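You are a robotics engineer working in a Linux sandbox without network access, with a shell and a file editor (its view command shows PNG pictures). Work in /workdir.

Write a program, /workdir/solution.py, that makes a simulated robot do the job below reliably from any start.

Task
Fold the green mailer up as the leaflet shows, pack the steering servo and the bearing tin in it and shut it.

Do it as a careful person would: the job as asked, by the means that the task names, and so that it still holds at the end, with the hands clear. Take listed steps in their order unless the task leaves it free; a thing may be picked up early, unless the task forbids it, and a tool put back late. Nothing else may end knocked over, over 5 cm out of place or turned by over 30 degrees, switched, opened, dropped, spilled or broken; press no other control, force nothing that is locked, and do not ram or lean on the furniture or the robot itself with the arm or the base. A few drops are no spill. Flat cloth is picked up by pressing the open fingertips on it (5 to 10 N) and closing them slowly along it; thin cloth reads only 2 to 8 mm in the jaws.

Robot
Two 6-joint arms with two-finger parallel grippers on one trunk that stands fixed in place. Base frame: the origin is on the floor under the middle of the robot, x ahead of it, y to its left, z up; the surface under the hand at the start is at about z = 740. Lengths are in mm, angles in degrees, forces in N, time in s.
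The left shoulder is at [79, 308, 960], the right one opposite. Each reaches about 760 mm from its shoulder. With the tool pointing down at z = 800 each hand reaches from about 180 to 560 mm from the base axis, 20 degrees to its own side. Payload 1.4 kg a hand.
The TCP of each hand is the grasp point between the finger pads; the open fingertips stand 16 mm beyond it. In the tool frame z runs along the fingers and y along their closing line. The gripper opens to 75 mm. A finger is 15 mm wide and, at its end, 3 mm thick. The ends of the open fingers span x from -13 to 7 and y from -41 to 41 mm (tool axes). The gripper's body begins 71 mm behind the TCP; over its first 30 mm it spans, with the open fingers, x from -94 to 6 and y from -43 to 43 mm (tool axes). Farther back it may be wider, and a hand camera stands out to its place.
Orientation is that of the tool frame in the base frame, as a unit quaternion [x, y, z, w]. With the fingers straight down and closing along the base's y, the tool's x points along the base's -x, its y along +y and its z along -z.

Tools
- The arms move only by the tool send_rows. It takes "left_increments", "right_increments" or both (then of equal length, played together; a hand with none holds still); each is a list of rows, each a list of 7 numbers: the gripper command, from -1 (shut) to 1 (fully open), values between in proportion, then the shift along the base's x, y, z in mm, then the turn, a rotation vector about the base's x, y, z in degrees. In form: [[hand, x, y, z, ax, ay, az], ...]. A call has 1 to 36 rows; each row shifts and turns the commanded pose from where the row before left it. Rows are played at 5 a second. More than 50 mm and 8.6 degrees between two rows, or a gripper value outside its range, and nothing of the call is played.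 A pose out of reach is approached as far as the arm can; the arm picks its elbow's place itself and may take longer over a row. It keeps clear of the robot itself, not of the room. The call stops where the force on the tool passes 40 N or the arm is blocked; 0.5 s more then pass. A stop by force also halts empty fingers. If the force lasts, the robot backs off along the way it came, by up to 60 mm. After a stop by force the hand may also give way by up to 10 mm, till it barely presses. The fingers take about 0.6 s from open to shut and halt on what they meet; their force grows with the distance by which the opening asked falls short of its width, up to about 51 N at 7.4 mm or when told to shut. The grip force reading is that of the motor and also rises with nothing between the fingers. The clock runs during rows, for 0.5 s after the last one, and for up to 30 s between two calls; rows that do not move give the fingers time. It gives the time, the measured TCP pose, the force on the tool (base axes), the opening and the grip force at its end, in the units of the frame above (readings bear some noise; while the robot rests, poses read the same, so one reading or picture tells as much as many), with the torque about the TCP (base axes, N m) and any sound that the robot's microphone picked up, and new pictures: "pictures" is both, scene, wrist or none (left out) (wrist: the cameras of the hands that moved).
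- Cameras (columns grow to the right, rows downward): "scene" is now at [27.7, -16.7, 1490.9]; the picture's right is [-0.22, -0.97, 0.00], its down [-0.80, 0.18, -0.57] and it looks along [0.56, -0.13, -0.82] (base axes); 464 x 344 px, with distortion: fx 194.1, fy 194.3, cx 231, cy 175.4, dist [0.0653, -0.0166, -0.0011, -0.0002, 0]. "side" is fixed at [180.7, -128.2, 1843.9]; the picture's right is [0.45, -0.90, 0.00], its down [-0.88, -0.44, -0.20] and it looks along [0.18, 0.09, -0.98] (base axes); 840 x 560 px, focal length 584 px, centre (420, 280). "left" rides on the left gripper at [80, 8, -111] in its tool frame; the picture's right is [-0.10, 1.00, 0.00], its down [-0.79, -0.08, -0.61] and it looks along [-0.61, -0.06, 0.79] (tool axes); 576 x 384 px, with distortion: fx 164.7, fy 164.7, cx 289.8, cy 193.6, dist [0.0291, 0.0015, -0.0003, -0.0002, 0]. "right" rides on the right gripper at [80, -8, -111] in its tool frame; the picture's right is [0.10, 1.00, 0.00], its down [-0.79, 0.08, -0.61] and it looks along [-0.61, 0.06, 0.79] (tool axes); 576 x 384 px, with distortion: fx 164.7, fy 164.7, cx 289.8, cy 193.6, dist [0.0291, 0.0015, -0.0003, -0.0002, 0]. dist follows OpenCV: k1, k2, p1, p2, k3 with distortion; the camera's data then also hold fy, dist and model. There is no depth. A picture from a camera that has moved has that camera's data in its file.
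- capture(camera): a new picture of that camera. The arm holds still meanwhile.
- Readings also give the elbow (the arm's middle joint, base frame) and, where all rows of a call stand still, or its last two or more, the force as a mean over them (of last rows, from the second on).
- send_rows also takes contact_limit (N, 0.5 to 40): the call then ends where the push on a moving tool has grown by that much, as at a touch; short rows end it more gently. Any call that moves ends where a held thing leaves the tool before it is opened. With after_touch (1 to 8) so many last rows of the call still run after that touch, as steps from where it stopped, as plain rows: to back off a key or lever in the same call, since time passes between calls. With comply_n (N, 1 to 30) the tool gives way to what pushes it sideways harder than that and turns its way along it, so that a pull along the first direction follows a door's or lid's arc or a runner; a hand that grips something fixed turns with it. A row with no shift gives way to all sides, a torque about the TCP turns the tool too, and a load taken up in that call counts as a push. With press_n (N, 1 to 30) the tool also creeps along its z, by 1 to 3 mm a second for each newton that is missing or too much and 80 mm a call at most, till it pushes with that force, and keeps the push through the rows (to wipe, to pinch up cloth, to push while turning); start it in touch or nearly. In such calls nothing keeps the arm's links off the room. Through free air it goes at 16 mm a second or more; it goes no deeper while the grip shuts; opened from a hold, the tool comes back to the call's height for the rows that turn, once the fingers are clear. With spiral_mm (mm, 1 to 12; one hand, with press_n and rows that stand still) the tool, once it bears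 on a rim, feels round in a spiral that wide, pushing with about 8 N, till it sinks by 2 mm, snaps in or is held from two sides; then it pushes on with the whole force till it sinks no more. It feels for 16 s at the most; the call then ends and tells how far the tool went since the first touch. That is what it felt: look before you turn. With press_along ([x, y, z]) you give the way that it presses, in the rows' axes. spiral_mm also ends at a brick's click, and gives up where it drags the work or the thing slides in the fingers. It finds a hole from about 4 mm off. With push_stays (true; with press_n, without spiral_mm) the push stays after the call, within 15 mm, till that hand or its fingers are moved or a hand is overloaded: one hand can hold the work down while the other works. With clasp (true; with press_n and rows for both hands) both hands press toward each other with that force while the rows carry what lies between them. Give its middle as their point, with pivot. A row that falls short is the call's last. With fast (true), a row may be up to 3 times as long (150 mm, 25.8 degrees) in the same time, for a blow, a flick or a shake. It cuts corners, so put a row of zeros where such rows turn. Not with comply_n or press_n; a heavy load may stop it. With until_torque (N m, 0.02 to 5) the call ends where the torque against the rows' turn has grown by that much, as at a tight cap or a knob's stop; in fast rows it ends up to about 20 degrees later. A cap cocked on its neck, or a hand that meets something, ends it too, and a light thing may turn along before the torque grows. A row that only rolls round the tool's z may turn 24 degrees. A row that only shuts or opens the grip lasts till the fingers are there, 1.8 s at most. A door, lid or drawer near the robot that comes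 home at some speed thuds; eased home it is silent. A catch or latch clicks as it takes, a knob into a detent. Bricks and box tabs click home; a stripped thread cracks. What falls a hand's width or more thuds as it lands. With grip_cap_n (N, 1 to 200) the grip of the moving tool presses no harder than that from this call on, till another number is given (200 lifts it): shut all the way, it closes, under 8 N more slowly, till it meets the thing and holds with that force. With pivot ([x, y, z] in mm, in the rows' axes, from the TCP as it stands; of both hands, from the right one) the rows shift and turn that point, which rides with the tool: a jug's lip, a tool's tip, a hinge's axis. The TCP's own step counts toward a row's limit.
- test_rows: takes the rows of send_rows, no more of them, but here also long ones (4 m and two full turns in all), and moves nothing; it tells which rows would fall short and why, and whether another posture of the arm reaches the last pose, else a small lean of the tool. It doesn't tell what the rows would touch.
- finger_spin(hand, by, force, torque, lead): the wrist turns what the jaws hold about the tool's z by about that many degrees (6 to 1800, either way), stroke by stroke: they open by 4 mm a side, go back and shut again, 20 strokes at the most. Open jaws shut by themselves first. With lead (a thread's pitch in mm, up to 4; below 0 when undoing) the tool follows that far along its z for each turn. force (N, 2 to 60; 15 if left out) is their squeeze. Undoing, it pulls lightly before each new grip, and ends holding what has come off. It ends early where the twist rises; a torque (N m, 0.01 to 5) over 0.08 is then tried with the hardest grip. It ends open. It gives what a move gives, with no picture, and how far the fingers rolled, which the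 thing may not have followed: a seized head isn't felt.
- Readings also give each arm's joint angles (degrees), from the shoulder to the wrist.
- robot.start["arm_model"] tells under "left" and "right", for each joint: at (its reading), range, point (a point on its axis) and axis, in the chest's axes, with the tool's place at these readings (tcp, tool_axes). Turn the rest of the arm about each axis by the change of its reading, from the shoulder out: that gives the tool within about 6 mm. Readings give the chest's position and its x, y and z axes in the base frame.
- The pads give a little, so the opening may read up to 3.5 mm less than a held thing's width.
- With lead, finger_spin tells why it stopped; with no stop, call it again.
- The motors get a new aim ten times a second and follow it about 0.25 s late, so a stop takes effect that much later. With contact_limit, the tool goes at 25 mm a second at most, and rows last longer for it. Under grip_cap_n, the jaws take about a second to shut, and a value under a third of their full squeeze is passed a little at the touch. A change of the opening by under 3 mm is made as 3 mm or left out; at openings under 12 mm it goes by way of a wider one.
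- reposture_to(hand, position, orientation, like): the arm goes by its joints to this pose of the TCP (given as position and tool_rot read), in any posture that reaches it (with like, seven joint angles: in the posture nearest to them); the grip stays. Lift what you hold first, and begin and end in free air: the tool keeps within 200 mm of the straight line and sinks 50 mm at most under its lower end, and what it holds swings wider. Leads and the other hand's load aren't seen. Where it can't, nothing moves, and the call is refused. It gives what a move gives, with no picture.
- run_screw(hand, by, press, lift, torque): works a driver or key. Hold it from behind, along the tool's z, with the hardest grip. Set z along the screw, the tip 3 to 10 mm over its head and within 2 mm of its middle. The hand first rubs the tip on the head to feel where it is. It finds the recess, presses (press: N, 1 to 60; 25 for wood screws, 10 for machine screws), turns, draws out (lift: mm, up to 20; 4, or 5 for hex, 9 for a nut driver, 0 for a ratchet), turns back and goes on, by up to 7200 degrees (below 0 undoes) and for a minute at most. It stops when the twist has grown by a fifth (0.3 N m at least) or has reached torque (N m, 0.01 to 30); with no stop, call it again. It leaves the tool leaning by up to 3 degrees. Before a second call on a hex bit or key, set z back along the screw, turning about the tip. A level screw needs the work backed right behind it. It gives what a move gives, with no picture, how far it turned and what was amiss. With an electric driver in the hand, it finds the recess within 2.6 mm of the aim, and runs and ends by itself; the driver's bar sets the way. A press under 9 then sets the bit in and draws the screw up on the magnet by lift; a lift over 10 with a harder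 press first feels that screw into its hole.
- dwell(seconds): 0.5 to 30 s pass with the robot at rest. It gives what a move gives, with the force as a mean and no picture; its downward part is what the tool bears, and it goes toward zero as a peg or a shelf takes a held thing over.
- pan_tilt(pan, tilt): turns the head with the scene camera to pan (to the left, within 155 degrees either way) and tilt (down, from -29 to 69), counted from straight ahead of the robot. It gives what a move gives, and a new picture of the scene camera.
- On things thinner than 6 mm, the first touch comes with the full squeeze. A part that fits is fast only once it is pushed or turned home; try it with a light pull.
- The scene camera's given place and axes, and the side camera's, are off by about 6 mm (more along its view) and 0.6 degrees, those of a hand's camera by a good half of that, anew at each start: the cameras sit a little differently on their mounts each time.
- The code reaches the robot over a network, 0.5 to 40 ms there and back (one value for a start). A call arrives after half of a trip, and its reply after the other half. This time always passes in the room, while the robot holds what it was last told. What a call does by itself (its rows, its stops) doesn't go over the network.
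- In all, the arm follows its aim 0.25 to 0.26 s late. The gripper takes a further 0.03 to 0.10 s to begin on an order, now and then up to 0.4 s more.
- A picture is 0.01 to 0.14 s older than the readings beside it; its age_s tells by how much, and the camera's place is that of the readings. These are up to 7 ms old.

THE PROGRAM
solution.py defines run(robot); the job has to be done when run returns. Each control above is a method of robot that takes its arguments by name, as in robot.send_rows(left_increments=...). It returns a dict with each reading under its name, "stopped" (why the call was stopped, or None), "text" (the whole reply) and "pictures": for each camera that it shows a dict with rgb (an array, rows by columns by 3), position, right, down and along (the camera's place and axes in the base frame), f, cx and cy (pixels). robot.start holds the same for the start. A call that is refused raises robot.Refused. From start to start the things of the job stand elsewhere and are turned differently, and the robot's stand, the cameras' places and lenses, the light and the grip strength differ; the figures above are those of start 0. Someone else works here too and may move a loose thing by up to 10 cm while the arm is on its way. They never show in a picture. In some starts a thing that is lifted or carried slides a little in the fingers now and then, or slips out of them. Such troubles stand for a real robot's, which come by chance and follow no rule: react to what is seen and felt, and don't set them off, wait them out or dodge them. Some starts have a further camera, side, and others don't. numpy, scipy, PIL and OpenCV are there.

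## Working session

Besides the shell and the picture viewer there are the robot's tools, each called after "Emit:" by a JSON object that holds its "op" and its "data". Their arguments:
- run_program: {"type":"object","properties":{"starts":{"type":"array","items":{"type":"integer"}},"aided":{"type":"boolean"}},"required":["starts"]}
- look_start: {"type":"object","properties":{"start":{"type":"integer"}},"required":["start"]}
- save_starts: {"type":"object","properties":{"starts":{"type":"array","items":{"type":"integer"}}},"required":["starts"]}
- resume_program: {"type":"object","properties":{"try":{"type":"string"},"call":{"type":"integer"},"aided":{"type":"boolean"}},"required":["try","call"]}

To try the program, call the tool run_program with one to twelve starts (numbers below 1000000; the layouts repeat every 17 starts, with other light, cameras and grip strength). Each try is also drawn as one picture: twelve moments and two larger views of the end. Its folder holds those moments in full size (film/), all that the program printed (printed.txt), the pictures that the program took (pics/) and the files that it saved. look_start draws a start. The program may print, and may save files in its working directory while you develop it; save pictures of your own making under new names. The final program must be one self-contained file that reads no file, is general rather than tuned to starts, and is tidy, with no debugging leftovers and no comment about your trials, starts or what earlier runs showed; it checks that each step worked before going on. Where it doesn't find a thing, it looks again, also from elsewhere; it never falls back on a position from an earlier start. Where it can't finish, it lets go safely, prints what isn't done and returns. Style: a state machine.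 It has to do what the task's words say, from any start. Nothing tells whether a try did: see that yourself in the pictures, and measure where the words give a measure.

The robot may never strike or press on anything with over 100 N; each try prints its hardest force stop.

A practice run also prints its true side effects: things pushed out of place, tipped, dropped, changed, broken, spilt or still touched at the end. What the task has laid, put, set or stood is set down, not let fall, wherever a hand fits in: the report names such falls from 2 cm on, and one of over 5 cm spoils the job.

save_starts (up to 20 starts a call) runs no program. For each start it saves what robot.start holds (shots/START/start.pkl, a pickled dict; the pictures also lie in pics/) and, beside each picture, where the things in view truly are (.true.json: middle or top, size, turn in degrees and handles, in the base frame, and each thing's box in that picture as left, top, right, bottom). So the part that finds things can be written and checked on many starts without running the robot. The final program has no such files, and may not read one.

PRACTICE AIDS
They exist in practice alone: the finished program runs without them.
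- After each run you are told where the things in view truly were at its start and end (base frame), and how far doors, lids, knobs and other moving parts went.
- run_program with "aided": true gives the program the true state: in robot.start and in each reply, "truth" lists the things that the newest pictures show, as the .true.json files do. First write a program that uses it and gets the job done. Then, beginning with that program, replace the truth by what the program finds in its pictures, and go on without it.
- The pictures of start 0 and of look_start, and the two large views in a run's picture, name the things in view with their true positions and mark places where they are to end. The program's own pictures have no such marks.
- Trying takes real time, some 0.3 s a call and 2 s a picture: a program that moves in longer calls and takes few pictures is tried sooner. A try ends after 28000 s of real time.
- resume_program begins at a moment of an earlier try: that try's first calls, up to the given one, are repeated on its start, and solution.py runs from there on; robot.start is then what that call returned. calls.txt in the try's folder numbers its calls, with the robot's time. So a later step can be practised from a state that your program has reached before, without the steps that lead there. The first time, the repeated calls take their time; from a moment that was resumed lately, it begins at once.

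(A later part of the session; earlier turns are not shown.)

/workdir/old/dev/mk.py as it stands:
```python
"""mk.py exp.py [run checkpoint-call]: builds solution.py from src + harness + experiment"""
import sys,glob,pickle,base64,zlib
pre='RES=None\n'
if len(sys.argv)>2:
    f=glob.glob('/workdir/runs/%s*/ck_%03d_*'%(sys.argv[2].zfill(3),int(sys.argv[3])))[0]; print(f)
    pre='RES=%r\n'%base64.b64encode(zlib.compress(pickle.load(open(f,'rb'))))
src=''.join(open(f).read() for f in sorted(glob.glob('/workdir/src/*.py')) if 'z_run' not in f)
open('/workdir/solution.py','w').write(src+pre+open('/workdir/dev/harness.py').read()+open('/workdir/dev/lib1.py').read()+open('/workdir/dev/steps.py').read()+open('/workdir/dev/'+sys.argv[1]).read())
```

```bash
cd /workdir && cat src/i_*.py src/j_*.py src/k_*.py src/z_*.py
```

```text
# ------------------------------------------------------------------ steps: the lid

TUCK_FOLD = 122  # how far the tuck flap is bent while the lid comes down


def cradle(mailer, flap, x, y, tool, gap):
    """A waypoint with one finger on the outer face of a flap of the lid and the other gap behind the lid."""
    normal, lid = mailer.normal(flap), mailer.normal("lid")
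    across = toward(tool[:, 1], -lid)
    pad = mailer.point(flap, x, y) - normal * (6 * abs(tool[:, 0] @ normal) + max(0, -3 * across @ normal))
    opening = min(60, ((pad - mailer.point("lid", 0, 113)) @ lid + gap + 6 * abs(tool[:, 0] @ lid)) / -(across @ lid))
    return Way(pad + across * opening / 2, tool, opening, rows=1)


class Closing(Folding):
    """The wings, the tuck flap and the lid."""

    def fold_wing(self, hand):
        """Pinches a wing against the lid."""
        m, holder, out = self.mailer, self.other(hand), self.outward(hand)
        wing, tool = "wing" + hand.mark, self.lean(hand, 58, 0, 90)

        def way(angle, effort=1):
            folded = m.copy(**{wing: angle})
            force = effort * np.interp(angle, [0, 15, 30, 110, 130], [0, 4, 2, 3, 0]) * folded.normal(wing)
            gap = np.interp(angle, [0, 85, 110, 130], [45, 20, 10, 0])
            return cradle(folded, wing, -115 * hand.side, 174, tool, gap)._replace(push=force)

        self.press(holder, m.to_world([0, -8, CARD]), self.lean(holder, 30, 10, 90), 15)
        first = way(-14, 0)
        self.approach(hand, first.tip + 70 * out + vec(-40, 0, 20), tool, first.opening)
        self.go(hand, Way(first.tip + 50 * out), Way(first.tip, rows=4), Way(rows=1))
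        for angles in (range(-8, 41, 4), range(46, 107, 6), np.linspace(111, 151, 9)):
            self.go(hand, *map(way, angles), Way(rows=2))
        self.rig.wait(15)
        m.angles[wing] = 87
        self.go(hand, *[way(a, 0) for a in range(143, 69, -12)], Way(way(71).tip + 70 * out + 10 * EZ))
        self.go(holder, Way(push=RELAXED, rows=3), Way(m.to_world([0, -33, 80])))

    def beside_lid(self, hand, angle):
        """Tool axes for reaching in from the side to the lid's end, rolled by that angle with the lid."""
        return turn(self.mailer.axes[:, 0], angle) @ self.lean(hand, 53, 0, 90)

    def crack_tuck(self):
        """Takes the tuck flap by its faces and twists it forward."""
        m, hand, holder = self.mailer, self.right, self.left

        def way(angle, effort=1):
            bent = m.copy(lid=m.angles["lid"] + effort * np.interp(angle, [0, 15, 40, 80], [0, 2, -2, -8]), tuck=angle)
            tool = self.beside_lid(hand, bent.angles["back"] - 90 + bent.angles["lid"] + angle)
            push = np.interp(angle, [0, 15, 80], [0, 1.5, 3]) * m.axes[:, 1] - np.interp(angle, [0, 8], [0, 3]) * EZ
            return Way(bent.point("tuck", 48, 250, CARD / 2), tool, push=effort * push, rows=1)

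        self.grip_front(holder, -53, 20, self.lean(holder, 27, 0, 90), opening=25)
        self.go(holder, Way(push=-5 * EZ), Way(rows=1))
        first = way(m.angles["tuck"], 0)
        self.approach(hand, first.tip + 80 * self.outward(hand) + vec(-40, 0, 35), first.tool, 40)
        self.go(hand, Way(first.tip - 40 * first.tool[:, 2]), Way(first.tip, rows=4), Way(opening=0, rows=2), Way(rows=3))
        if not 1 < hand.width < 9:
            raise Trouble("the tuck flap isn't in the jaws")
        self.go(hand, *map(way, np.arange(m.angles["tuck"] + 4, 79, 4)), Way(rows=2))
        self.rig.wait(6)
        last, m.angles["tuck"] = way(42, 0), 38
        self.go(hand, *[way(a, 0) for a in (64, 57, 49, 42)], Way(opening=25, rows=2), Way(last.tip - 55 * last.tool[:, 2]))
        self.release_front(holder)

    def shut(self):
        """One hand bends the tuck flap in, the other takes it over and lowers the lid, the first presses it home."""
        self.fork_tuck(self.right)
        self.lower_lid(self.left)
        self.press_lid(self.right, self.left)

    def fork_tuck(self, hand):
        """Bends the tuck flap down with one finger on its face and the other before its edge."""
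        m = self.mailer
        lid, start = m.angles["lid"], m.angles["tuck"]

        def way(angle, lower, force, slack):
            bent, lag = m.copy(lid=lid + lower, tuck=angle), np.interp(angle, [40, 90, TUCK_FOLD], [62, 66, 80])
            tool, flap = self.beside_lid(hand, m.angles["back"] - 90 + lid + lower + angle - lag), bent.placements()["tuck"][0]
            opening = 23 * np.sin(np.radians(lag)) + 3 * np.cos(np.radians(lag)) + slack
            pad = bent.point("tuck", -42 * hand.side, 247.5) - flap[:, 2] * 6 * abs(tool[:, 0] @ flap[:, 2])
            push = force * unit(np.interp(angle, [80, 115], [0.15, 0.3]) * m.axes[:, 1] - EZ)
            return Way(pad + toward(tool[:, 1], flap[:, 1]) * opening / 2, tool, opening, push, rows=1)

        def bending(angle):
            lower = np.interp(angle - start, [0, 8, 60], [2, 6, 5])
            return way(angle, lower, np.interp(angle - start, [0, 10, 36, 62, 84], [1, 2.5, 3.4, 3.8, 4.6]), 1.5)

        first = way(start, 0, 0, 9)
        up = toward(unit(np.cross(m.axes[:, 0], first.tool[:, 1])), EZ)
        self.approach(hand, first.tip + 35 * up + 90 * self.outward(hand), first.tool, first.opening)
        self.confirm(hand)
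        self.go(hand, Way(first.tip + 35 * up), Way(first.tip + 8 * up, rows=4), Way(rows=1))
        self.rig.settle([hand])
        for angles in np.array_split(np.linspace(start, TUCK_FOLD, 22), 5):
            self.go(hand, *map(bending, angles), Way(rows=2))
        m.angles.update(tuck=TUCK_FOLD, lid=lid + 5)

    def lower_lid(self, hand):
        """Takes the bent flap and the lid between the fingers and carries them down till the flap is in the box."""
        m, helper, out = self.mailer, self.other(hand), self.outward(hand)

        def way(lid):
            lowered = m.copy(lid=lid)
            push = np.interp(lid, [3, 15, 25], [0, 1, 0]) * lowered.normal("lid") - np.interp(lid, [18, 35, 55], [6, 3, 2]) * EZ
            return cradle(lowered, "tuck", -45 * hand.side, 253, self.beside_lid(hand, 0.87 * lid - 22), 0)._replace(push=push)

        first = way(m.angles["lid"])
        up = toward(unit(np.cross(m.axes[:, 0], first.tool[:, 1])), EZ)
        self.approach(hand, first.tip + 70 * out + 45 * up, first.tool, first.opening + 24)
        self.go(hand, Way(first.tip + 10 * out + 36 * up), Way(first.tip, rows=4), Way(rows=1))
        self.rig.settle([hand])
        self.go(hand, Way(opening=first.opening, rows=4), Way(push=-3 * EZ, rows=2))
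        (tip, tool), normal = helper.aimed(), m.normal("tuck")
        self.go(helper, Way(push=RELAXED, rows=2), Way(tip - 18 * normal, rows=3),
                Way(tip - 40 * normal - 110 * out, turn(m.axes[:, 0], -30) @ tool))
        for angles in (np.linspace(m.angles["lid"] + 6, 30, 8), np.linspace(34, 54, 6), np.linspace(57, 68, 4)):
            self.go(hand, *map(way, angles), Way(rows=2))
        m.angles["lid"] = 68

    def press_lid(self, hand, carrier=None):
        """Presses the lid down flat; a hand that carries it lets go once it is held."""
        m, tool, start = self.mailer, self.lean(hand, 50, 0, 90), self.mailer.angles["lid"]

        def way(angle, effort):
            return self.behind("lid", angle, "lid", -35 * hand.side, 180, tool, effort)

        first = way(start - 8, 0)
        self.go(hand, Way(first.tip + 60 * self.outward(hand) + 50 * EZ, tool, 0), Way(first.tip, rows=4), way(start - 4, 1), way(start, 1), Way(rows=1))
        if carrier:
            (tip, axes), out = carrier.aimed(), self.outward(carrier)
            self.go(carrier, Way(opening=carrier.opening + 12, push=RELAXED, rows=3),
                    Way(tip + 45 * out - 10 * axes[:, 2], opening=carrier.opening + 16, rows=5),
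                    Way(tip + 110 * out - 10 * axes[:, 2] + 20 * EZ, turn(m.axes[:, 0], -15) @ axes))
        self.go(hand, *[way(a, 2) for a in np.linspace(start + 2, 90, 8)], Way(push=-10 * EZ), Way(rows=2))
        self.rig.wait(15)
        m.angles.update(lid=90, tuck=90)
        self.lift_off(hand, 60)


# ------------------------------------------------------------------ steps: the things

GRIP_HEIGHT = 7.5  # of the fingertips over what a thing lies on


class Packing(Closing):
    """Finding the things, putting them out of the way, and putting them in the box."""

    def seek(self, thing):
        """Looks over the table with the scene camera, then with each hand's."""
        self.park(*self.hands)
        if thing.spot(self.rig.survey(), vec(450, 0), 600, 4):
            return
        for hand in self.hands:
            for x, y in ((380, 400), (450, 260), (300, 230)):
                self.go(hand, hand.eased(vec(x, y * hand.side, TABLE + 200), posture(hand.side, 10, 0, 30), 0), Way(rows=2), pace=40)
                if thing.spot(self.rig.look(hand), vec(x + 100, (y - 100) * hand.side), 250, 3):
                    return
            self.park(hand)
        raise Trouble(f"the {thing.name} isn't in sight")

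    def grasp_on(self, hand, thing):
        """The best waypoint for taking the thing across its width, the fingers sloping by 35 degrees."""
        ways = [turn(EZ, thing.yaw + a) @ EX for a in (range(0, 360, 15) if thing.round else (0, 180))]
        away = (thing.place - self.mailer.origin) / max(norm(thing.place - self.mailer.origin), 1)
        near = np.interp(norm(thing.place - self.mailer.origin), [200, 350], [1.5, 0.2])
        for way in sorted(ways, key=lambda way: way @ (near * away - EX)):
            grasp = Way(thing.place + way + GRIP_HEIGHT * EZ, frame(0.7 * way - EZ, -way), 70)
            above = grasp._replace(tip=grasp.tip + 80 * EZ)
            if hand.reaches([grasp, above], 8) and (above.tip + above.tool @ CAMERA)[0] > STAND + 60:
                return grasp
        raise Trouble(f"the {thing.name} is out of reach")

    def pick(self, thing):
        """Looks at the thing from just above till it lies as aimed at, and takes it. Gives the hand."""
        hand = self.left if thing.place[1] > self.mailer.origin[1] else self.right
        grasp = self.grasp_on(hand, thing)
        self.approach(hand, grasp.tip + 90 * EZ, grasp.tool, grasp.opening)
        for _ in range(5):
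            self.go(hand, Way(grasp.tip + 42 * EZ, grasp.tool), Way(rows=1))
            self.rig.settle([hand])
            view, aimed = self.rig.look(hand), grasp
            if not (thing.spot(view, thing.place, 130, 2) and thing.spot(view, thing.place, 10, 1)):
                raise Trouble(f"the {thing.name} isn't where it was seen")
            grasp = self.grasp_on(hand, thing)
            if norm(grasp.tip - aimed.tip) < 6 and norm(to_rotvec(grasp.tool @ aimed.tool.T)) < 16:
                break
        else:
            raise Trouble(f"the {thing.name} doesn't lie still")
        self.go(hand, Way(grasp.tip + 24 * EZ, grasp.tool, rows=3), Way(grasp.tip, rows=4), Way(rows=1))
        self.held = hand, thing, grasp
        self.carry(Way(opening=0, rows=2), Way(rows=5), grip_cap_n=20)
        return hand

    def carry(self, *ways, **options):
        """Moves the hand that holds a thing and checks that it still does."""
        hand, thing, _ = self.held
        self.go(hand, *ways, **options)
        if not thing.width - 12 < hand.width < thing.width + 14:
            self.held, thing.place = None, None
            raise Trouble(f"the {thing.name} isn't in the jaws")

    def set_down(self, tip):
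        """Lowers the held thing onto what lies under it, lets go and rises."""
        hand, thing, _ = self.held
        self.carry(Way(tip - EZ, rows=4), Way(rows=1))
        self.held, thing.place = None, vec(*tip[:2], TABLE)
        thing.yaw = np.degrees(np.arctan2(*hand.aimed()[1][1::-1, 0]))
        self.go(hand, Way(opening=hand.width + 10, rows=1), Way(rows=3))
        self.go(hand, Way(tip + 30 * EZ), Way(tip + 75 * EZ), grip_cap_n=FULL_GRIP)

    def clear(self, thing):
        """Carries a thing, just over the table, to a free place at the side."""
        hand = self.pick(thing)
        grid, room = self.table.grid, self.table.room
        astray = np.maximum(0, 70 - room) * 10 + np.maximum(0, 455 - hand.side * grid[..., 1]) * 3
        astray += 0.3 * norm(grid - vec(405, 460 * hand.side, TABLE), axis=2) + 3 * np.maximum(0, abs(grid[..., 0] - 430) - 35)
        spot = grid[np.unravel_index(astray.argmin(), astray.shape)] + GRIP_HEIGHT * EZ
        self.carry(Way(hand.aimed()[0] + 12 * EZ, rows=3), Way(spot + 12 * EZ, posture(hand.side, 0, 35, 0)), Way(rows=1))
        self.set_down(spot)

    def is_packed(self, thing):
        return len(self.locked) == 2 and thing.place is not None and (abs(self.mailer.to_own(thing.place)[:2]) < (80, 52)).all()

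    def pack(self, thing):
        m, hand = self.mailer, self.pick(thing)
        s, taken = -hand.side, [m.to_own(other.place)[0] for other in self.things if self.is_packed(other)]
        x, steep = 28 * (-np.sign(taken[0]) if taken else s), self.lean(hand, 0, 21, 0)
        beside, over, spot = m.to_world([190 * s, -45, 98]), m.to_world([x, -45, 98]), m.to_world([x, 3, CARD + GRIP_HEIGHT])
        tip, _ = hand.aimed()
        rise = 14 if s * m.to_own(tip)[0] > 190 else 86
        self.carry(Way(tip + rise * EZ, rows=4), Way(beside * vec(1, 1, 0) + vec(25, 0, tip[2] + rise), self.lean(hand, 0, 35, 0)))
        self.carry(Way(beside, steep), Way(rows=1))
        self.confirm(hand)
        self.carry(Way(over), Way(rows=1), Way(m.to_world([x, -10, 78]), self.lean(hand, -4, 35, 0)), Way(spot + 18 * EZ), Way(rows=1), pace=15)
        self.rig.settle([hand], 2.5)
        self.set_down(spot)
        self.go(hand, Way(over, steep), Way(beside))

    def put_back(self):
        """Sets a held thing down where it was taken from."""
        hand, _, grasp = self.held
        tip, _ = hand.aimed()
        self.carry(Way(vec(*tip[:2], TABLE + 92)), Way(vec(*grasp.tip[:2], TABLE + 92)), Way(grasp.tip + 20 * EZ, grasp.tool))
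        self.set_down(grasp.tip)


# ------------------------------------------------------------------ the state machine

class Job(Packing):
    """Each state is a method with its arguments. INSPECT picks the next step from what it sees;
    a step leads back to INSPECT, or to RECOVER if it meets with trouble."""

    TRIES = {"learn": 4, "slide": 10, "spin": 5, "crack_front": 8, "shift": 10, "seek": 8, "inspect": 150, "recover": 25}

    def __init__(self, robot):
        super().__init__(robot)
        self.state, self.tries = ("learn",), Counter()

    def run(self):
        while self.state[0] not in ("done", "give_up"):
            self.state = self.step(*self.state)

    def step(self, name, *arguments):
        key = (name, *[a for a in arguments if isinstance(a, (Hand, Thing))])
        self.tries[key] += 1
        if self.tries[key] > self.TRIES.get(name, 4):
            return "give_up", name
        try:
            return getattr(self, name)(*arguments) or ("inspect",)
        except (Trouble, self.rig.robot.Refused) as trouble:
            print(f"{name}: {trouble}")
            return ("recover",)

    def recover(self):
        """Lets go, gets the hands clear and finds the mailer again from afar."""
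        self.upset = True
        if self.held:
            self.put_back()
        self.rig.move({hand: [Way(push=RELAXED), Way(opening=min(hand.width + 14, 75) if hand.width > 1 else 0, rows=3)]
                       for hand in self.hands}, grip_cap_n=FULL_GRIP)
        self.park(*self.hands)
        if self.table is None:
            return ("learn",)
        self.mailer = search_place(self.mailer, [self.rig.survey()])
        return ("inspect",)

    def inspect(self):
        scene = self.observe(*self.hands)
        if self.mailer.angles["lid"] < 20:
            for thing in filter(self.is_packed, self.things):
                thing.spot(scene, self.mailer.origin, 75, 2, 0.2)
        return self.next_flat() or self.next_wall() or self.next_lid() or ("done",)

    def off(self, goal, distance, angle):
        return norm(goal.origin - self.mailer.origin) > distance or abs(wrap(goal.yaw - self.mailer.yaw)) > angle

    def short_of(self, crease, good, enough, *key):
        """Whether a crease needs more folding: below good at first, below enough after two tries."""
        return self.mailer.angles[crease] < (good if self.tries[key] < 2 else enough)

    def next_flat(self):
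        """The steps for which the mailer lies sideways."""
        angles = self.mailer.angles
        if angles["back"] > 22:
            return None
        for thing in self.things:
            if thing.place is None:
                return "seek", thing
            if abs(thing.place[1]) < 405:
                return "clear", thing
        goal = self.sideways()
        if angles["front"] < 45 and self.off(goal, 20, 180):
            return ("slide",)
        if angles["front"] < 45 and self.off(goal, np.inf, 7):
            return ("spin",)
        if angles["front"] < 6:
            return ("crack_front",)
        if self.short_of("front", 78, 70, "fold_front"):
            return ("fold_front",)
        if angles["back"] > 5:
            return ("raise_back",)
        return ("shift", goal) if self.off(goal, 30, 10) else ("crack_back",)

    def next_wall(self):
        """The steps that make the box, with its lid at the back."""
        angles = self.mailer.angles
        if len(self.locked) == 2:
            return None
        bare = all(angles[name] < 45 for name in CREASES if "ear" in name)
        if bare and self.short_of("back", 78, 68, "fold_back"):
            goal = self.work_place(-90, 355, 245)
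            return ("shift", goal) if self.off(goal, 18, 6) else ("fold_back",)
        goal = self.work_place(-90, 400, 170)
        if self.off(goal, 15, 5):
            return "shift", goal
        open_sides = [hand for hand in (self.right, self.left) if hand not in self.locked]
        for hand in open_sides:
            walls = [wall for wall in ("back", "front") if self.short_of(f"{wall}_ear{hand.mark}", 68, 55, "fold_ears", hand)]
            if walls:
                return "fold_ears", hand, walls
        return "make_side", open_sides[0]

    def next_lid(self):
        """Packing and shutting."""
        angles = self.mailer.angles
        if angles["lid"] > 55:
            return ("press_lid", self.right) if angles["lid"] < 85 else None
        goal = self.work_place(-90, 400, 170)
        if self.off(goal, 20, 6):
            return "shift", goal
        for hand in (self.right, self.left):
            if self.short_of("wing" + hand.mark, 80, 70, "fold_wing", hand):
                return "fold_wing", hand
        for thing in self.things:
            if thing.place is None:
                return "seek", thing
            if not self.is_packed(thing):
                return "pack", thing
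        return ("crack_tuck",) if angles["tuck"] < 28 else ("shut",)


def run(robot):
    Job(robot).run()
```

```bash
cd /workdir && cat dev/harness.py dev/mk.py dev/ed.py
```

```text
# ---- dev harness
import pickle,base64,zlib,traceback,sys,io,types
np.set_printoptions(precision=1,suppress=True,linewidth=170)
LOG=[]
def say(*a): LOG.append(' '.join(map(str,a)))
def fmt(v): return '('+','.join('%.0f'%x for x in v)+')'
class Tap:
    def __init__(s,robot):
        s.r=robot; s.start=robot.start; s.Refused=robot.Refused; s.n=0; s.log=[]; s.truth={}; s.gauge=None; s.obs=[]; s.eat(robot.start,'start',{})
    def eat(s,r,name,k):
        for x in r.get('truth') or []: s.truth[x['name']]=dict(x,n=s.n)
        st=[f for f in traceback.extract_stack() if f.name not in('f','eat','go','move','play','take','<listcomp>','run','dev_step','step','<module>') and 'solution' in f.filename]
        s.log.append(dict(n=s.n,name=name,at='>'.join(f.name for f in st[-3:]),r={a:b for a,b in r.items() if a not in('pictures','text','arm_model')},rows=len(k.get('left_increments') or k.get('right_increments') or [])))
    def __getattr__(s,name):
        if name.startswith('__'): raise AttributeError(name)
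        def f(**k):
            r=getattr(s.r,name)(**k); s.n+=1; s.eat(r,name,k)
            if r.get('heard'): say('    %d heard'%s.n,r['heard'])
            if r.get('stopped'): say('    %d'%s.n,s.log[-1]['at'],r['stopped'][8:80])
            return r
        return f
    def true_mailer(s):
        m=s.truth['green mailer']; o=Mailer([*m['centre'][:2],740],m['yaw'])
        for n,t in s.truth.items():
            if 'now' in t:
                w=n[13:].replace('wall top','top').replace(' wall','').replace('lid wing','wing').replace(' flap','').split()
                o.angles['_'.join(w[1:])+w[0][0].upper() if w[0] in('left','right') else w[0]]=t['now']
        return o
class _U(pickle.Unpickler):
    def find_class(s,mod,name): return globals()[name] if mod=='sol' else super().find_class(mod,name)
def ab(c): return c.replace('front_ear','fe').replace('back_ear','be').replace('outer','o').replace('inner','i').replace('wing','w').replace('top','t')
def compare(job,tag=''):
    tap=job.rig.robot; m=job.mailer; last=tap.__dict__.setdefault('last',{})
    if 'green mailer' not in tap.truth: return say('   ',tag,fmt(m.origin),'%.0f'%m.yaw,' '.join('%s=%.0f'%(ab(c),a) for c,a in m.angles.items() if abs(a)>3))
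    t=tap.true_mailer()
    if tap.gauge is None: tap.gauge=(m.origin-t.origin,wrap(m.yaw-t.yaw),t.origin); say('    gauge',tap.gauge[0],'%.1f'%tap.gauge[1])
    e=m.origin-tap.gauge[0]-tap.gauge[2]-turn(EZ,tap.gauge[1])@(t.origin-tap.gauge[2]); out=''
    for c in CREASES:
        if abs(t.angles[c]-last.get(c,0))>2.5 or abs(m.angles[c]-t.angles[c])>(15 if 'ear' in c else 5): out+=' %s=%.0f(%+.0f)'%(ab(c),t.angles[c],m.angles[c]-t.angles[c]); last[c]=t.angles[c]
    tl=tap.truth['green mailer']['tilt']
    say('   ',tag,fmt(m.origin[:2]),'%.0f'%m.yaw,'e'+fmt(e[:2]),'%.1f'%(wrap(m.yaw-t.yaw)-tap.gauge[1]),('TILT%.0f'%tl if tl>1 else '')+out)
def rep(job,tag,*hands):
    tap=job.rig.robot; m=job.mailer; out=''; last=tap.__dict__.setdefault('last',{})
    for h in hands:
        tap.capture(camera=h.hand); tip,tool=h.now()
        out+=' %s%s e%s r%s F%s w%.0f'%(h.mark,fmt(m.to_own(tip)),fmt((tip-h.aimed()[0])@m.axes),fmt(to_rotvec(tool@h.aimed()[1].T)@m.axes),fmt(h.force@m.axes),h.width)
    t=tap.true_mailer()
    for c in CREASES:
        if abs(t.angles[c]-last.get(c,0))>1.5: out+=' %s=%.0f'%(ab(c),t.angles[c]); last[c]=t.angles[c]
    say('     ',tap.n,tag,out,fmt(t.origin[:2]),'%.0f'%t.yaw,'t%.0f'%tap.truth['green mailer']['tilt'])
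STOP=lambda job: False
TRACE=()
def install():
    mod=types.ModuleType('sol'); sys.modules['sol']=mod
    for c in (Job,Rig,Hand,Mailer,Way,Thing,Table): c.__module__='sol'; setattr(mod,c.__name__,c)
    obs,spot,conf,go=Bench.observe,Thing.spot,Bench.confirm,Bench.go
    survey,look=Rig.survey,Rig.look
    def noted(f,cam):
        def g(rig,*a):
            v=f(rig,*a); v.n=rig.robot.n; rig.robot.obs.append(('view',v.n,cam or a[0].hand,v.position,v.axes)); return v
        return g
    Rig.survey,Rig.look=noted(survey,'scene'),noted(look,None)
    global recognise
    rec=recognise
    def recognise(guess,views,*a):
        TAP.obs.append(('observe',TAP.n,len(views),[(g.origin,g.yaw,dict(g.angles)) for g in guess],dict(TAP.truth),TAP.gauge,a)); return rec(guess,views,*a)
    def observe(job,*hands):
        try: return obs(job,*hands)
        finally: compare(job)
    def confirm(job,hand):
        m=job.mailer; job.rig.robot.obs.append(('confirm',job.rig.robot.n+1,(m.origin,m.yaw,dict(m.angles)))); conf(job,hand)
    def spot_(th,view,around,span,*a):
        ok=spot(th,view,around,span,*a); t=TAP.truth.get(th.name)
        TAP.obs.append(('spot',view.n,th.name,around,span,t,TAP.gauge))
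        if span!=130 or not ok: say('    spot',view.n,th.name[:5],span,'%.2f'%th.match,fmt(th.place[:2]) if ok else None,('e'+fmt((th.place-t['centre']-(TAP.gauge or [0])[0])[:2])+' %.0f'%((th.yaw-t['yaw']+90)%180-90)*(not th.round)) if ok and t else '')
        return ok
    def go_(job,hand,*w,**o):
        go(job,hand,*w,**o); f=sys._getframe(1)
        if f.f_code.co_name in TRACE: rep(job,'%s:%d'%(f.f_code.co_name,f.f_lineno-f.f_code.co_firstlineno),hand)
    Bench.observe,Bench.confirm,Thing.spot,Bench.go=observe,confirm,spot_,go_
def dev_step(job):
    tap=job.rig.robot; name=job.state[0]; job.rig.robot=None
    pickle.dump(zlib.compress(pickle.dumps((tap.n,tap.truth,tap.gauge,job))),open('ck_%04d_%s.pkl'%(tap.n,name),'wb')) if job.table else None; job.rig.robot=tap
    if name!='inspect': say(tap.n,name,*[getattr(a,'hand',None) or getattr(a,'name',None) or '' for a in job.state[1:]])
    job.state=job.step(*job.state)
    if name=='learn' and job.table: say('    table',job.table.near,job.table.far); compare(job)
def run(robot):
    global TAP,print
    TAP=tap=Tap(robot); install(); real=print; print=lambda *a:say('  !!',tap.n,*a)
    try:
        if RES:
            tap.n,tap.truth,tap.gauge,job=_U(io.BytesIO(zlib.decompress(base64.b64decode(RES)))).load(); job.rig.robot=tap; tap.log[0]['n']=tap.n; globals().get('patch',id)(job)
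            tap.last=dict(tap.true_mailer().angles) if tap.truth else {}
        else: job=Job(tap)
        if 'experiment' in globals(): experiment(job)
        else:
            while job.state[0] not in('done','give_up') and not STOP(job): dev_step(job)
            if job.state[0] not in('done','give_up'): job.state,keep=('finished',)+job.state,job.state; job.state=keep; job.rig.robot=None; pickle.dump(zlib.compress(pickle.dumps((tap.n,tap.truth,tap.gauge,job))),open('ck_%04d_end.pkl'%tap.n,'wb'))
            say(tap.n,'END',job.state[:2] if job.state[0]=='give_up' else job.state[0])
    except Exception: say(traceback.format_exc())
    finally:
        pickle.dump(tap.log,open('log.pkl','wb')); pickle.dump(tap.obs,open('obs.pkl','wb')); open('log.txt','w').write('\n'.join(LOG)+'\n'); real(LOG[-1][-300:])
"""mk.py [-r run call] [-x 'python code' | -f file] | final : builds solution.py"""
import sys,glob,pickle,base64
a=sys.argv[1:]; files=sorted(glob.glob('/workdir/src/*.py'))
if a==['final']: open('/workdir/solution.py','w').write(''.join(open(f).read() for f in files)); sys.exit()
pre='RES=None\n'; post=''
if '-r' in a:
    i=a.index('-r'); f=sorted(glob.glob('/workdir/runs/%s*/ck_%04d_*'%(a[i+1].zfill(3),int(a[i+2]))))[0]; print(f)
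    pre='RES=%r\n'%base64.b64encode(pickle.load(open(f,'rb')))
if '-f' in a: post+=open(a[a.index('-f')+1]).read()
if '-x' in a: post+=a[a.index('-x')+1]+'\n'
open('/workdir/solution.py','w').write(''.join(open(f).read() for f in files if 'z_run' not in f)+pre+open('/workdir/dev/harness.py').read()+post)
def sub(f,a,b):
    import glob
    f=glob.glob('/workdir/src/%s*'%f)[0] if len(f)==1 else f
    s=open(f).read(); assert s.count(a)==1,(f,a,s.count(a)); open(f,'w').write(s.replace(a,b))
```

```bash
cd /workdir
python3 dev/mk.py -x "STOP=lambda job: job.tries['recover',]>=4"
```

```text
(no output)
```

Emit:
{"op": "run_program", "data": {"starts": [0,2,3,5], "aided": true}}

```text
start 0: the program ran to its end; ended at 1132 s after 537 calls; force stops 1, the hardest at 40 N; side effects: none; picture: runs/062_start0/film.png
truly, at the start (base frame, mm): green mailer middle [383.0, -140.0, 741.0], turned -120.0 degrees; steering servo middle [473.0, 240.0, 750.0], turned -125.0 degrees; green mailer inside top [386.0, -142.0, 743.0], turned -120.0 degrees; bearing tin middle [466.0, -376.0, 748.0], turned -86.0 degrees; green mailer right inner wall middle [290.0, -301.0, 741.0], turned to 0.0 degrees (shut 90.0, open 0.0); green mailer right wall top middle [306.0, -273.0, 741.0], turned to 0.0 degrees (shut 90.0, open 0.0); green mailer right outer wall middle [323.0, -244.0, 741.0], turned to -0.0 degrees (shut 90.0, open 0.0); green mailer right back ear middle [399.0, -277.0, 741.0], turned to 0.0 degrees (shut 90.0, open 0.0); yellow phase lead middle [703.0, 457.0, 750.0]; green mailer right front ear middle [256.0, -195.0, 741.0], turned to -0.0 degrees (shut 90.0, open 0.0); blue phase lead middle [704.0, 367.0, 750.0]; green mailer right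 lid wing middle [476.0, -310.0, 741.0], turned to 0.0 degrees (shut 90.0, open 0.0); first lead board middle [728.0, 412.0, 743.0], turned -90.0 degrees
truly, at the end (base frame, mm): green mailer middle [417.0, 11.0, 741.0], turned -89.0 degrees; steering servo middle [425.0, 40.0, 753.0], turned -179.0 degrees; green mailer inside top [421.0, 11.0, 743.0], turned -89.0 degrees; bearing tin middle [406.0, -16.0, 751.0], turned -165.0 degrees; green mailer left wall top middle [416.0, 99.0, 801.0], turned to 80.9 degrees (shut 90.0, open 0.0); green mailer left front ear middle [385.0, 99.0, 770.0], turned to 89.5 degrees (shut 90.0, open 0.0); green mailer left outer wall middle [416.0, 102.0, 771.0], turned to 89.6 degrees (shut 90.0, open 0.0); green mailer left inner wall middle [416.0, 95.0, 773.0], turned to 98.3 degrees (shut 90.0, open 0.0); green mailer left lid wing middle [417.0, 91.0, 777.0], turned to 89.0 degrees (shut 90.0, open 0.0); green mailer right wall top middle [417.0, -76.0, 801.0], turned to 79.6 degrees (shut 90.0, open 0.0); green mailer left back ear middle [446.0, 99.0, 769.0], turned to 89.5 degrees (shut 90.0, open 0.0); green mailer right back ear middle [447.0, -76.0, 769.0], turned to 89.5 degrees (shut 90.0, open 0.0); green mailer right outer wall middle [418.0, -80.0, 771.0], turned to 89.6 degrees (shut 90.0, open 0.0); green mailer right inner wall middle [417.0, -73.0, 773.0], turned to 99.6 degrees (shut 90.0, open 0.0); green mailer right lid wing middle [418.0, -69.0, 777.0], turned to 89.0 degrees (shut 90.0, open 0.0); green mailer right front ear middle [387.0, -77.0, 770.0], turned to 89.5 degrees (shut 90.0, open 0.0)
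truly, parts that move: green mailer right inner wall turns from 90 (shut) to 0 (open) degrees: 0 at the start, -1.4 to 111.5 on the way, 99.6 at the end; green mailer right wall top turns from 90 (shut) to 0 (open) degrees: 0 at the start, -5.1 to 91.3 on the way, 79.6 at the end; green mailer right outer wall turns from 90 (shut) to 0 (open) degrees: -0 at the start, -2.4 to 90.4 on the way, 89.6 at the end; green mailer right back ear turns from 90 (shut) to 0 (open) degrees: 0 at the start, -11.6 to 140.7 on the way, 89.5 at the end; green mailer right front ear turns from 90 (shut) to 0 (open) degrees: -0 at the start, -17.5 to 142 on the way, 89.5 at the end; green mailer right lid wing turns from 90 (shut) to 0 (open) degrees: 0 at the start, 0 to 145.8 on the way, 89 at the end; green mailer back wall turns from 90 (shut) to 0 (open) degrees: -0 at the start, -0 to 91.3 on the way, 91.2 at the end; green mailer front wall turns from 90 (shut) to 0 (open) degrees: 0 at the start, 0 to 142.6 on the way, 89.2 at the end
537 END done

start 2: the program ran to its end; ended at 157 s after 102 calls; force stops 0; side effects: none; picture: runs/062_start2/film.png
truly, at the start (base frame, mm): green mailer middle [443.0, 142.0, 741.0], turned -102.0 degrees; steering servo middle [431.0, 402.0, 750.0], turned -120.0 degrees; green mailer inside top [447.0, 141.0, 743.0], turned -102.0 degrees; bearing tin middle [463.0, -229.0, 748.0], turned -66.0 degrees; green mailer right front ear middle [340.0, 50.0, 741.0], turned to -0.0 degrees (shut 90.0, open 0.0); green mailer right inner wall middle [405.0, -40.0, 741.0], turned to 0.0 degrees (shut 90.0, open 0.0); green mailer right wall top middle [411.0, -8.0, 741.0], turned to 0.0 degrees (shut 90.0, open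 0.0); green mailer left front ear middle [385.0, 268.0, 741.0], turned to -0.0 degrees (shut 90.0, open 0.0); green mailer right outer wall middle [418.0, 24.0, 741.0], turned to -0.0 degrees (shut 90.0, open 0.0); green mailer front wall middle [361.0, 159.0, 741.0], turned to 0.0 degrees (shut 90.0, open 0.0); green mailer left outer wall middle [467.0, 260.0, 741.0], turned to -0.0 degrees (shut 90.0, open 0.0); green mailer left wall top middle [474.0, 292.0, 741.0], turned to 0.0 degrees (shut 90.0, open 0.0); green mailer left inner wall middle [481.0, 324.0, 741.0], turned to 0.0 degrees (shut 90.0, open 0.0); green mailer right back ear middle [500.0, 16.0, 741.0], turned to 0.0 degrees (shut 90.0, open 0.0); green mailer left back ear middle [546.0, 234.0, 741.0], turned to 0.0 degrees (shut 90.0, open 0.0); green mailer back wall middle [525.0, 125.0, 741.0], turned to -0.0 degrees (shut 90.0, open 0.0)
truly, at the end (base frame, mm): green mailer middle [443.0, 142.0, 741.0], turned -102.0 degrees; steering servo middle [442.0, 378.0, 750.0], turned 180.0 degrees; green mailer inside top [447.0, 141.0, 743.0], turned -102.0 degrees; bearing tin middle [463.0, -229.0, 748.0], turned -66.0 degrees; green mailer left inner wall middle [481.0, 324.0, 741.0], turned to 0.0 degrees (shut 90.0, open 0.0); green mailer left front ear middle [385.0, 268.0, 741.0], turned to -0.0 degrees (shut 90.0, open 0.0); green mailer left wall top middle [474.0, 292.0, 741.0], turned to 0.0 degrees (shut 90.0, open 0.0); green mailer left outer wall middle [467.0, 260.0, 741.0], turned to -0.0 degrees (shut 90.0, open 0.0); green mailer left back ear middle [546.0, 234.0, 741.0], turned to 0.0 degrees (shut 90.0, open 0.0); green mailer front wall middle [361.0, 159.0, 741.0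], turned to -0.0 degrees (shut 90.0, open 0.0); green mailer right inner wall middle [405.0, -40.0, 741.0], turned to 0.0 degrees (shut 90.0, open 0.0); orange phase lead middle [703.0, -358.0, 750.0]; green mailer right wall top middle [411.0, -8.0, 741.0], turned to 0.0 degrees (shut 90.0, open 0.0); second lead board middle [728.0, -359.0, 743.0], turned -90.0 degrees; green mailer right back ear middle [500.0, 16.0, 741.0], turned to 0.0 degrees (shut 90.0, open 0.0); green mailer right lid wing middle [584.0, 9.0, 741.0], turned to 0.0 degrees (shut 90.0, open 0.0)
truly, parts that move: green mailer right front ear turns from 90 (shut) to 0 (open) degrees: -0 at the start, -0 to -0 on the way, -0 at the end; green mailer right inner wall turns from 90 (shut) to 0 (open) degrees: 0 at the start, 0 to 0 on the way, 0 at the end; green mailer right wall top turns from 90 (shut) to 0 (open) degrees: 0 at the start, 0 to 0 on the way, 0 at the end; green mailer left front ear turns from 90 (shut) to 0 (open) degrees: -0 at the start, -0 to -0 on the way, -0 at the end; green mailer right outer wall turns from 90 (shut) to 0 (open) degrees: -0 at the start, -0 to -0 on the way, -0 at the end; green mailer front wall turns from 90 (shut) to 0 (open) degrees: 0 at the start, 0 to 0 on the way, -0 at the end; green mailer left outer wall turns from 90 (shut) to 0 (open) degrees: -0 at the start, -0 to -0 on the way, -0 at the end; green mailer left wall top turns from 90 (shut) to 0 (open) degrees: 0 at the start, 0 to 0 on the way, 0 at the end
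102 END ('give_up', 'clear')

start 3: the program ran to its end; ended at 1108 s after 524 calls; force stops 0; side effects: none; picture: runs/062_start3/film.png
truly, at the start (base frame, mm): green mailer middle [306.0, 51.0, 741.0], turned -63.0 degrees; steering servo middle [428.0, 345.0, 750.0], turned -89.0 degrees; green mailer inside top [310.0, 52.0, 743.0], turned -63.0 degrees; bearing tin middle [385.0, -256.0, 748.0], turned -71.0 degrees; green mailer right front ear middle [285.0, -86.0, 741.0], turned to -0.0 degrees (shut 90.0, open 0.0); green mailer right wall top middle [377.0, -86.0, 741.0], turned to 0.0 degrees (shut 90.0, open 0.0); green mailer right outer wall middle [362.0, -56.0, 741.0], turned to -0.0 degrees (shut 90.0, open 0.0); green mailer right inner wall middle [392.0, -114.0, 741.0], turned to 0.0 degrees (shut 90.0, open 0.0); green mailer front wall middle [232.0, 12.0, 741.0], turned to 0.0 degrees (shut 90.0, open 0.0); green mailer right back ear middle [430.0, -10.0, 741.0], turned to 0.0 degrees (shut 90.0, open 0.0); green mailer back wall middle [380.0, 89.0, 741.0], turned to -0.0 degrees (shut 90.0, open 0.0); green mailer right lid wing middle [500.0, 37.0, 741.0], turned to 0.0 degrees (shut 90.0, open 0.0); green mailer left front ear middle [182.0, 111.0, 741.0], turned to -0.0 degrees (shut 90.0, open 0.0); green mailer lid middle [453.0, 127.0, 741.0], turned to -0.0 degrees (shut 90.0, open 0.0); green mailer left outer wall middle [251.0, 157.0, 741.0], turned to -0.0 degrees (shut 90.0, open 0.0); green mailer left back ear middle [328.0, 187.0, 741.0], turned to 0.0 degrees (shut 90.0, open 0.0)
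truly, at the end (base frame, mm): green mailer middle [410.0, 9.0, 741.0], turned -91.0 degrees; steering servo middle [418.0, 37.0, 753.0], turned 5.0 degrees; green mailer inside top [414.0, 9.0, 743.0], turned -91.0 degrees; bearing tin middle [410.0, -17.0, 751.0], turned -120.0 degrees; green mailer left wall top middle [411.0, 97.0, 801.0], turned to 81.6 degrees (shut 90.0, open 0.0); green mailer left front ear middle [381.0, 97.0, 770.0], turned to 89.5 degrees (shut 90.0, open 0.0); green mailer left outer wall middle [411.0, 100.0, 771.0], turned to 89.6 degrees (shut 90.0, open 0.0); green mailer left inner wall middle [411.0, 93.0, 773.0], turned to 97.7 degrees (shut 90.0, open 0.0); green mailer left lid wing middle [412.0, 89.0, 777.0], turned to 89.0 degrees (shut 90.0, open 0.0); green mailer left back ear middle [441.0, 96.0, 769.0], turned to 89.5 degrees (shut 90.0, open 0.0); green mailer right wall top middle [408.0, -79.0, 801.0], turned to 81.2 degrees (shut 90.0, open 0.0); green mailer right back ear middle [438.0, -79.0, 769.0], turned to 89.5 degrees (shut 90.0, open 0.0); green mailer right outer wall middle [408.0, -82.0, 771.0], turned to 89.6 degrees (shut 90.0, open 0.0); green mailer right inner wall middle [409.0, -75.0, 773.0], turned to 98.1 degrees (shut 90.0, open 0.0); green mailer right lid wing middle [409.0, -71.0, 777.0], turned to 89.0 degrees (shut 90.0, open 0.0); green mailer right front ear middle [378.0, -78.0, 770.0], turned to 89.5 degrees (shut 90.0, open 0.0)
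truly, parts that move: green mailer right front ear turns from 90 (shut) to 0 (open) degrees: -0 at the start, -18.2 to 142 on the way, 89.5 at the end; green mailer right wall top turns from 90 (shut) to 0 (open) degrees: 0 at the start, 0 to 91.8 on the way, 81.2 at the end; green mailer right outer wall turns from 90 (shut) to 0 (open) degrees: -0 at the start, -0 to 90.4 on the way, 89.6 at the end; green mailer right inner wall turns from 90 (shut) to 0 (open) degrees: 0 at the start, 0 to 110.3 on the way, 98.1 at the end; green mailer front wall turns from 90 (shut) to 0 (open) degrees: 0 at the start, 0 to 142.9 on the way, 89.2 at the end; green mailer right back ear turns from 90 (shut) to 0 (open) degrees: 0 at the start, -11.1 to 141.3 on the way, 89.5 at the end; green mailer back wall turns from 90 (shut) to 0 (open) degrees: -0 at the start, -0 to 91.3 on the way, 91.2 at the end; green mailer right lid wing turns from 90 (shut) to 0 (open) degrees: 0 at the start, 0 to 144.6 on the way, 89 at the end
524 END done

start 5: the program ran to its end; ended at 1163 s after 546 calls; force stops 0; side effects: none; picture: runs/062_start5/film.png
truly, at the start (base frame, mm): green mailer middle [265.0, 93.0, 741.0], turned -96.0 degrees; steering servo middle [334.0, 384.0, 750.0], turned -64.0 degrees; green mailer inside top [269.0, 93.0, 743.0], turned -96.0 degrees; bearing tin middle [353.0, -258.0, 748.0], turned -113.0 degrees; green mailer right outer wall middle [252.0, -26.0, 741.0], turned to -0.0 degrees (shut 90.0, open 0.0); green mailer right wall top middle [249.0, -59.0, 741.0], turned to 0.0 degrees (shut 90.0, open 0.0); green mailer right back ear middle [335.0, -26.0, 741.0], turned to 0.0 degrees (shut 90.0, open 0.0);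 green mailer right inner wall middle [245.0, -91.0, 741.0], turned to 0.0 degrees (shut 90.0, open 0.0); green mailer right front ear middle [171.0, -9.0, 741.0], turned to -0.0 degrees (shut 90.0, open 0.0); green mailer left inner wall middle [284.0, 278.0, 741.0], turned to 0.0 degrees (shut 90.0, open 0.0); green mailer left wall top middle [281.0, 246.0, 741.0], turned to 0.0 degrees (shut 90.0, open 0.0); green mailer back wall middle [348.0, 85.0, 741.0], turned to -0.0 degrees (shut 90.0, open 0.0); green mailer left outer wall middle [277.0, 213.0, 741.0], turned to -0.0 degrees (shut 90.0, open 0.0); green mailer right lid wing middle [419.0, -24.0, 741.0], turned to 0.0 degrees (shut 90.0, open 0.0); green mailer front wall middle [182.0, 102.0, 741.0], turned to 0.0 degrees (shut 90.0, open 0.0); green mailer left back ear middle [358.0, 195.0, 741.0], turned to 0.0 degrees (shut 90.0, open 0.0)
truly, at the end (base frame, mm): green mailer middle [403.0, -1.0, 741.0], turned -88.0 degrees; steering servo middle [411.0, 27.0, 753.0], turned 2.0 degrees; green mailer inside top [407.0, -1.0, 743.0], turned -88.0 degrees; bearing tin middle [409.0, -24.0, 751.0], turned -173.0 degrees; orange phase lead middle [603.0, -409.0, 750.0]; green mailer left wall top middle [400.0, 87.0, 801.0], turned to 80.4 degrees (shut 90.0, open 0.0); green mailer left lid wing middle [432.0, 80.0, 853.0], turned to 89.9 degrees (shut 90.0, open 0.0); blue phase lead middle [604.0, 467.0, 750.0]; green mailer right wall top middle [406.0, -88.0, 801.0], turned to 80.2 degrees (shut 90.0, open 0.0); green mailer right front ear middle [376.0, -89.0, 770.0], turned to 89.5 degrees (shut 90.0, open 0.0); green mailer left front ear middle [370.0, 86.0, 770.0], turned to 89.5 degrees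 (shut 90.0, open 0.0); green mailer right lid wing middle [438.0, -80.0, 853.0], turned to 86.6 degrees (shut 90.0, open 0.0); green mailer left outer wall middle [400.0, 90.0, 771.0], turned to 89.6 degrees (shut 90.0, open 0.0); green mailer right outer wall middle [407.0, -92.0, 771.0], turned to 89.6 degrees (shut 90.0, open 0.0); green mailer left inner wall middle [400.0, 83.0, 773.0], turned to 98.8 degrees (shut 90.0, open 0.0); yellow phase lead middle [603.0, 557.0, 750.0]
truly, parts that move: green mailer right outer wall turns from 90 (shut) to 0 (open) degrees: -0 at the start, -0.2 to 90.4 on the way, 89.6 at the end; green mailer right wall top turns from 90 (shut) to 0 (open) degrees: 0 at the start, -2.5 to 91.8 on the way, 80.2 at the end; green mailer right back ear turns from 90 (shut) to 0 (open) degrees: 0 at the start, -11.9 to 140.3 on the way, 89.5 at the end; green mailer right inner wall turns from 90 (shut) to 0 (open) degrees: 0 at the start, -0.8 to 111.5 on the way, 99 at the end; green mailer right front ear turns from 90 (shut) to 0 (open) degrees: -0 at the start, -16.4 to 142.4 on the way, 89.5 at the end; green mailer left inner wall turns from 90 (shut) to 0 (open) degrees: 0 at the start, 0 to 109.2 on the way, 98.8 at the end; green mailer left wall top turns from 90 (shut) to 0 (open) degrees: 0 at the start, 0 to 98.7 on the way, 80.4 at the end; green mailer back wall turns from 90 (shut) to 0 (open) degrees: -0 at the start, -0 to 90.9 on the way, 89.4 at the end
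546 END inspect
```

```bash
cd /workdir; cat runs/062_start0/log.txt; echo; cat runs/062_start2/log.txt
```

```text
0 learn
    spot 34 steer 600 0.62 (462,236) e(-11,-4) -7
    spot 34 beari 600 0.68 (458,-380) e(-8,-4)
    table 195.0 715.0
    gauge [-5.5 -2.9  0.4] 0.0
     (378,-143) -120 e(0,0) 0.0 
     (377,-143) -120 e(-0,-0) -0.1 
38 clear steering servo
    spot 44 steer 10 0.79 (465,235) e(-3,-2) -3
     (377,-144) -120 e(-0,-1) -0.2 
54 clear bearing tin
    spot 60 beari 10 0.90 (461,-378) e(0,1)
     (377,-143) -120 e(-0,-0) -0.2 
70 slide
     (359,8) -126 e(1,0) -0.3 
84 spin
     (337,-0) -173 e(1,-0) -0.0 
107 spin
     (336,-4) -178 e(1,-1) -0.1 
126 crack_front
    137 crack_front>go_ in row 14 (right hand): the force on the tool passed its limit at 40 N (
  !! 137 crack_front: stopped in row 14 (right hand): the force on the tool passed its limit at 40 N (the readings are from after the stop); the commanded pose is now the measured one
137 recover
     (336,-11) -177 e(1,-1) -0.5  front=11(-2)
144 slide
     (357,2) -178 e(1,-0) -0.4 
157 fold_front
     (358,6) -178 e(0,0) -0.5  front=85(+2) feR=-6(+1) feL=-6(-2)
176 crack_back
195 raise_back
     (358,6) -179 e(0,1) -0.6  front=82(+4) back=14(+0)
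     (358,7) -178 e(1,1) -0.5  back=32(-4)
218 shift 
     (352,2) -90 e(1,-1) 0.0  front=85(+1) back=29(-1) tuck=1(-5)
237 fold_back
     (317,-110) -80 e(1,-1) 0.1  back=80(-0) lid=4(+2) wL=3(-0)
253 shift 
     (398,3) -90 e(1,-1) -0.0 
269 fold_ears right 
     (398,3) -90 e(2,-1) -0.3  front=77(+1) back=72(+0) feR=84(+4) beR=84(+4)
296 fold_ears left 
     (399,5) -90 e(1,-1) 0.0  feL=85(+8) beL=84(+5)
325 make_side right
     (404,5) -88 e(1,1) -0.5  front=85(+1) tuck=1(+6) oR=21(-0)
    357 heard click, click
     (401,3) -88 e(1,-1) -0.3  front=87(+2) back=88(+1) oR=90(+0) tR=80(+1) iR=100(-1) feR=90(+0) beR=90(+0)
364 make_side left
     (402,-4) -90 e(1,-2) -0.4 TILT2 oL=20(+1)
    394 heard click, click
     (398,-1) -91 e(1,1) -0.8  oL=90(+0) tL=80(+0) iL=99(+0) feL=90(+0) beL=90(+0)
401 fold_wing right
     (399,-2) -91 e(1,0) -0.9  wR=87(+1)
418 fold_wing left
     (400,-1) -91 e(1,-1) -0.9  wL=85(+1)
438 pack steering servo
    spot 446 steer 10 0.74 (404,461) e(-3,2) -1
     (400,-1) -91 e(1,-0) -0.9 
    spot 460 steer 75 0.76 (413,28) e(5,3) 0
462 pack bearing tin
    spot 468 beari 10 0.82 (400,-463) e(0,-1)
     (400,-1) -91 e(2,-0) -0.8 
    spot 484 steer 75 0.77 (413,28) e(5,3) 0
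    spot 484 beari 75 0.74 (393,-32) e(1,-0)
486 crack_tuck
     (400,-1) -91 e(-0,0) -0.8  tuck=37(+1)
    spot 504 steer 75 0.83 (415,28) e(7,3) -1
    spot 504 beari 75 0.72 (393,-32) e(1,0)
506 shut
     (412,9) -90 e(0,1) -0.7  back=91(-2) lid=91(-4) tuck=88(+2) wL=89(-6)
537 END done

0 learn
    spot 32 steer 600 0.49 (434,404) e(3,2) -16
    spot 32 beari 600 0.74 (466,-228) e(3,1)
    table 205.0 720.0
    gauge [4.5 2.2 0.1] 0.2
     (447,144) -102 e(0,0) 0.0 
     (448,143) -102 e(0,-1) 0.0 
36 clear steering servo
    spot 41 steer 10 0.78 (432,405) e(-3,1) -4
     (448,143) -102 e(0,-2) 0.0 
51 clear steering servo
    spot 58 steer 10 0.77 (439,382) e(-4,1) 1
    spot 62 steer 10 0.77 (438,382) e(-5,1) 1
     (448,143) -102 e(0,-1) 0.0 
72 clear steering servo
    spot 77 steer 10 0.76 (446,381) e(-5,1) 0
     (448,143) -102 e(0,-1) -0.0 
87 clear steering servo
    spot 92 steer 10 0.75 (444,384) e(-3,1) 8
     (447,143) -102 e(0,-1) 0.0 
102 clear steering servo
102 END ('give_up', 'clear')
```

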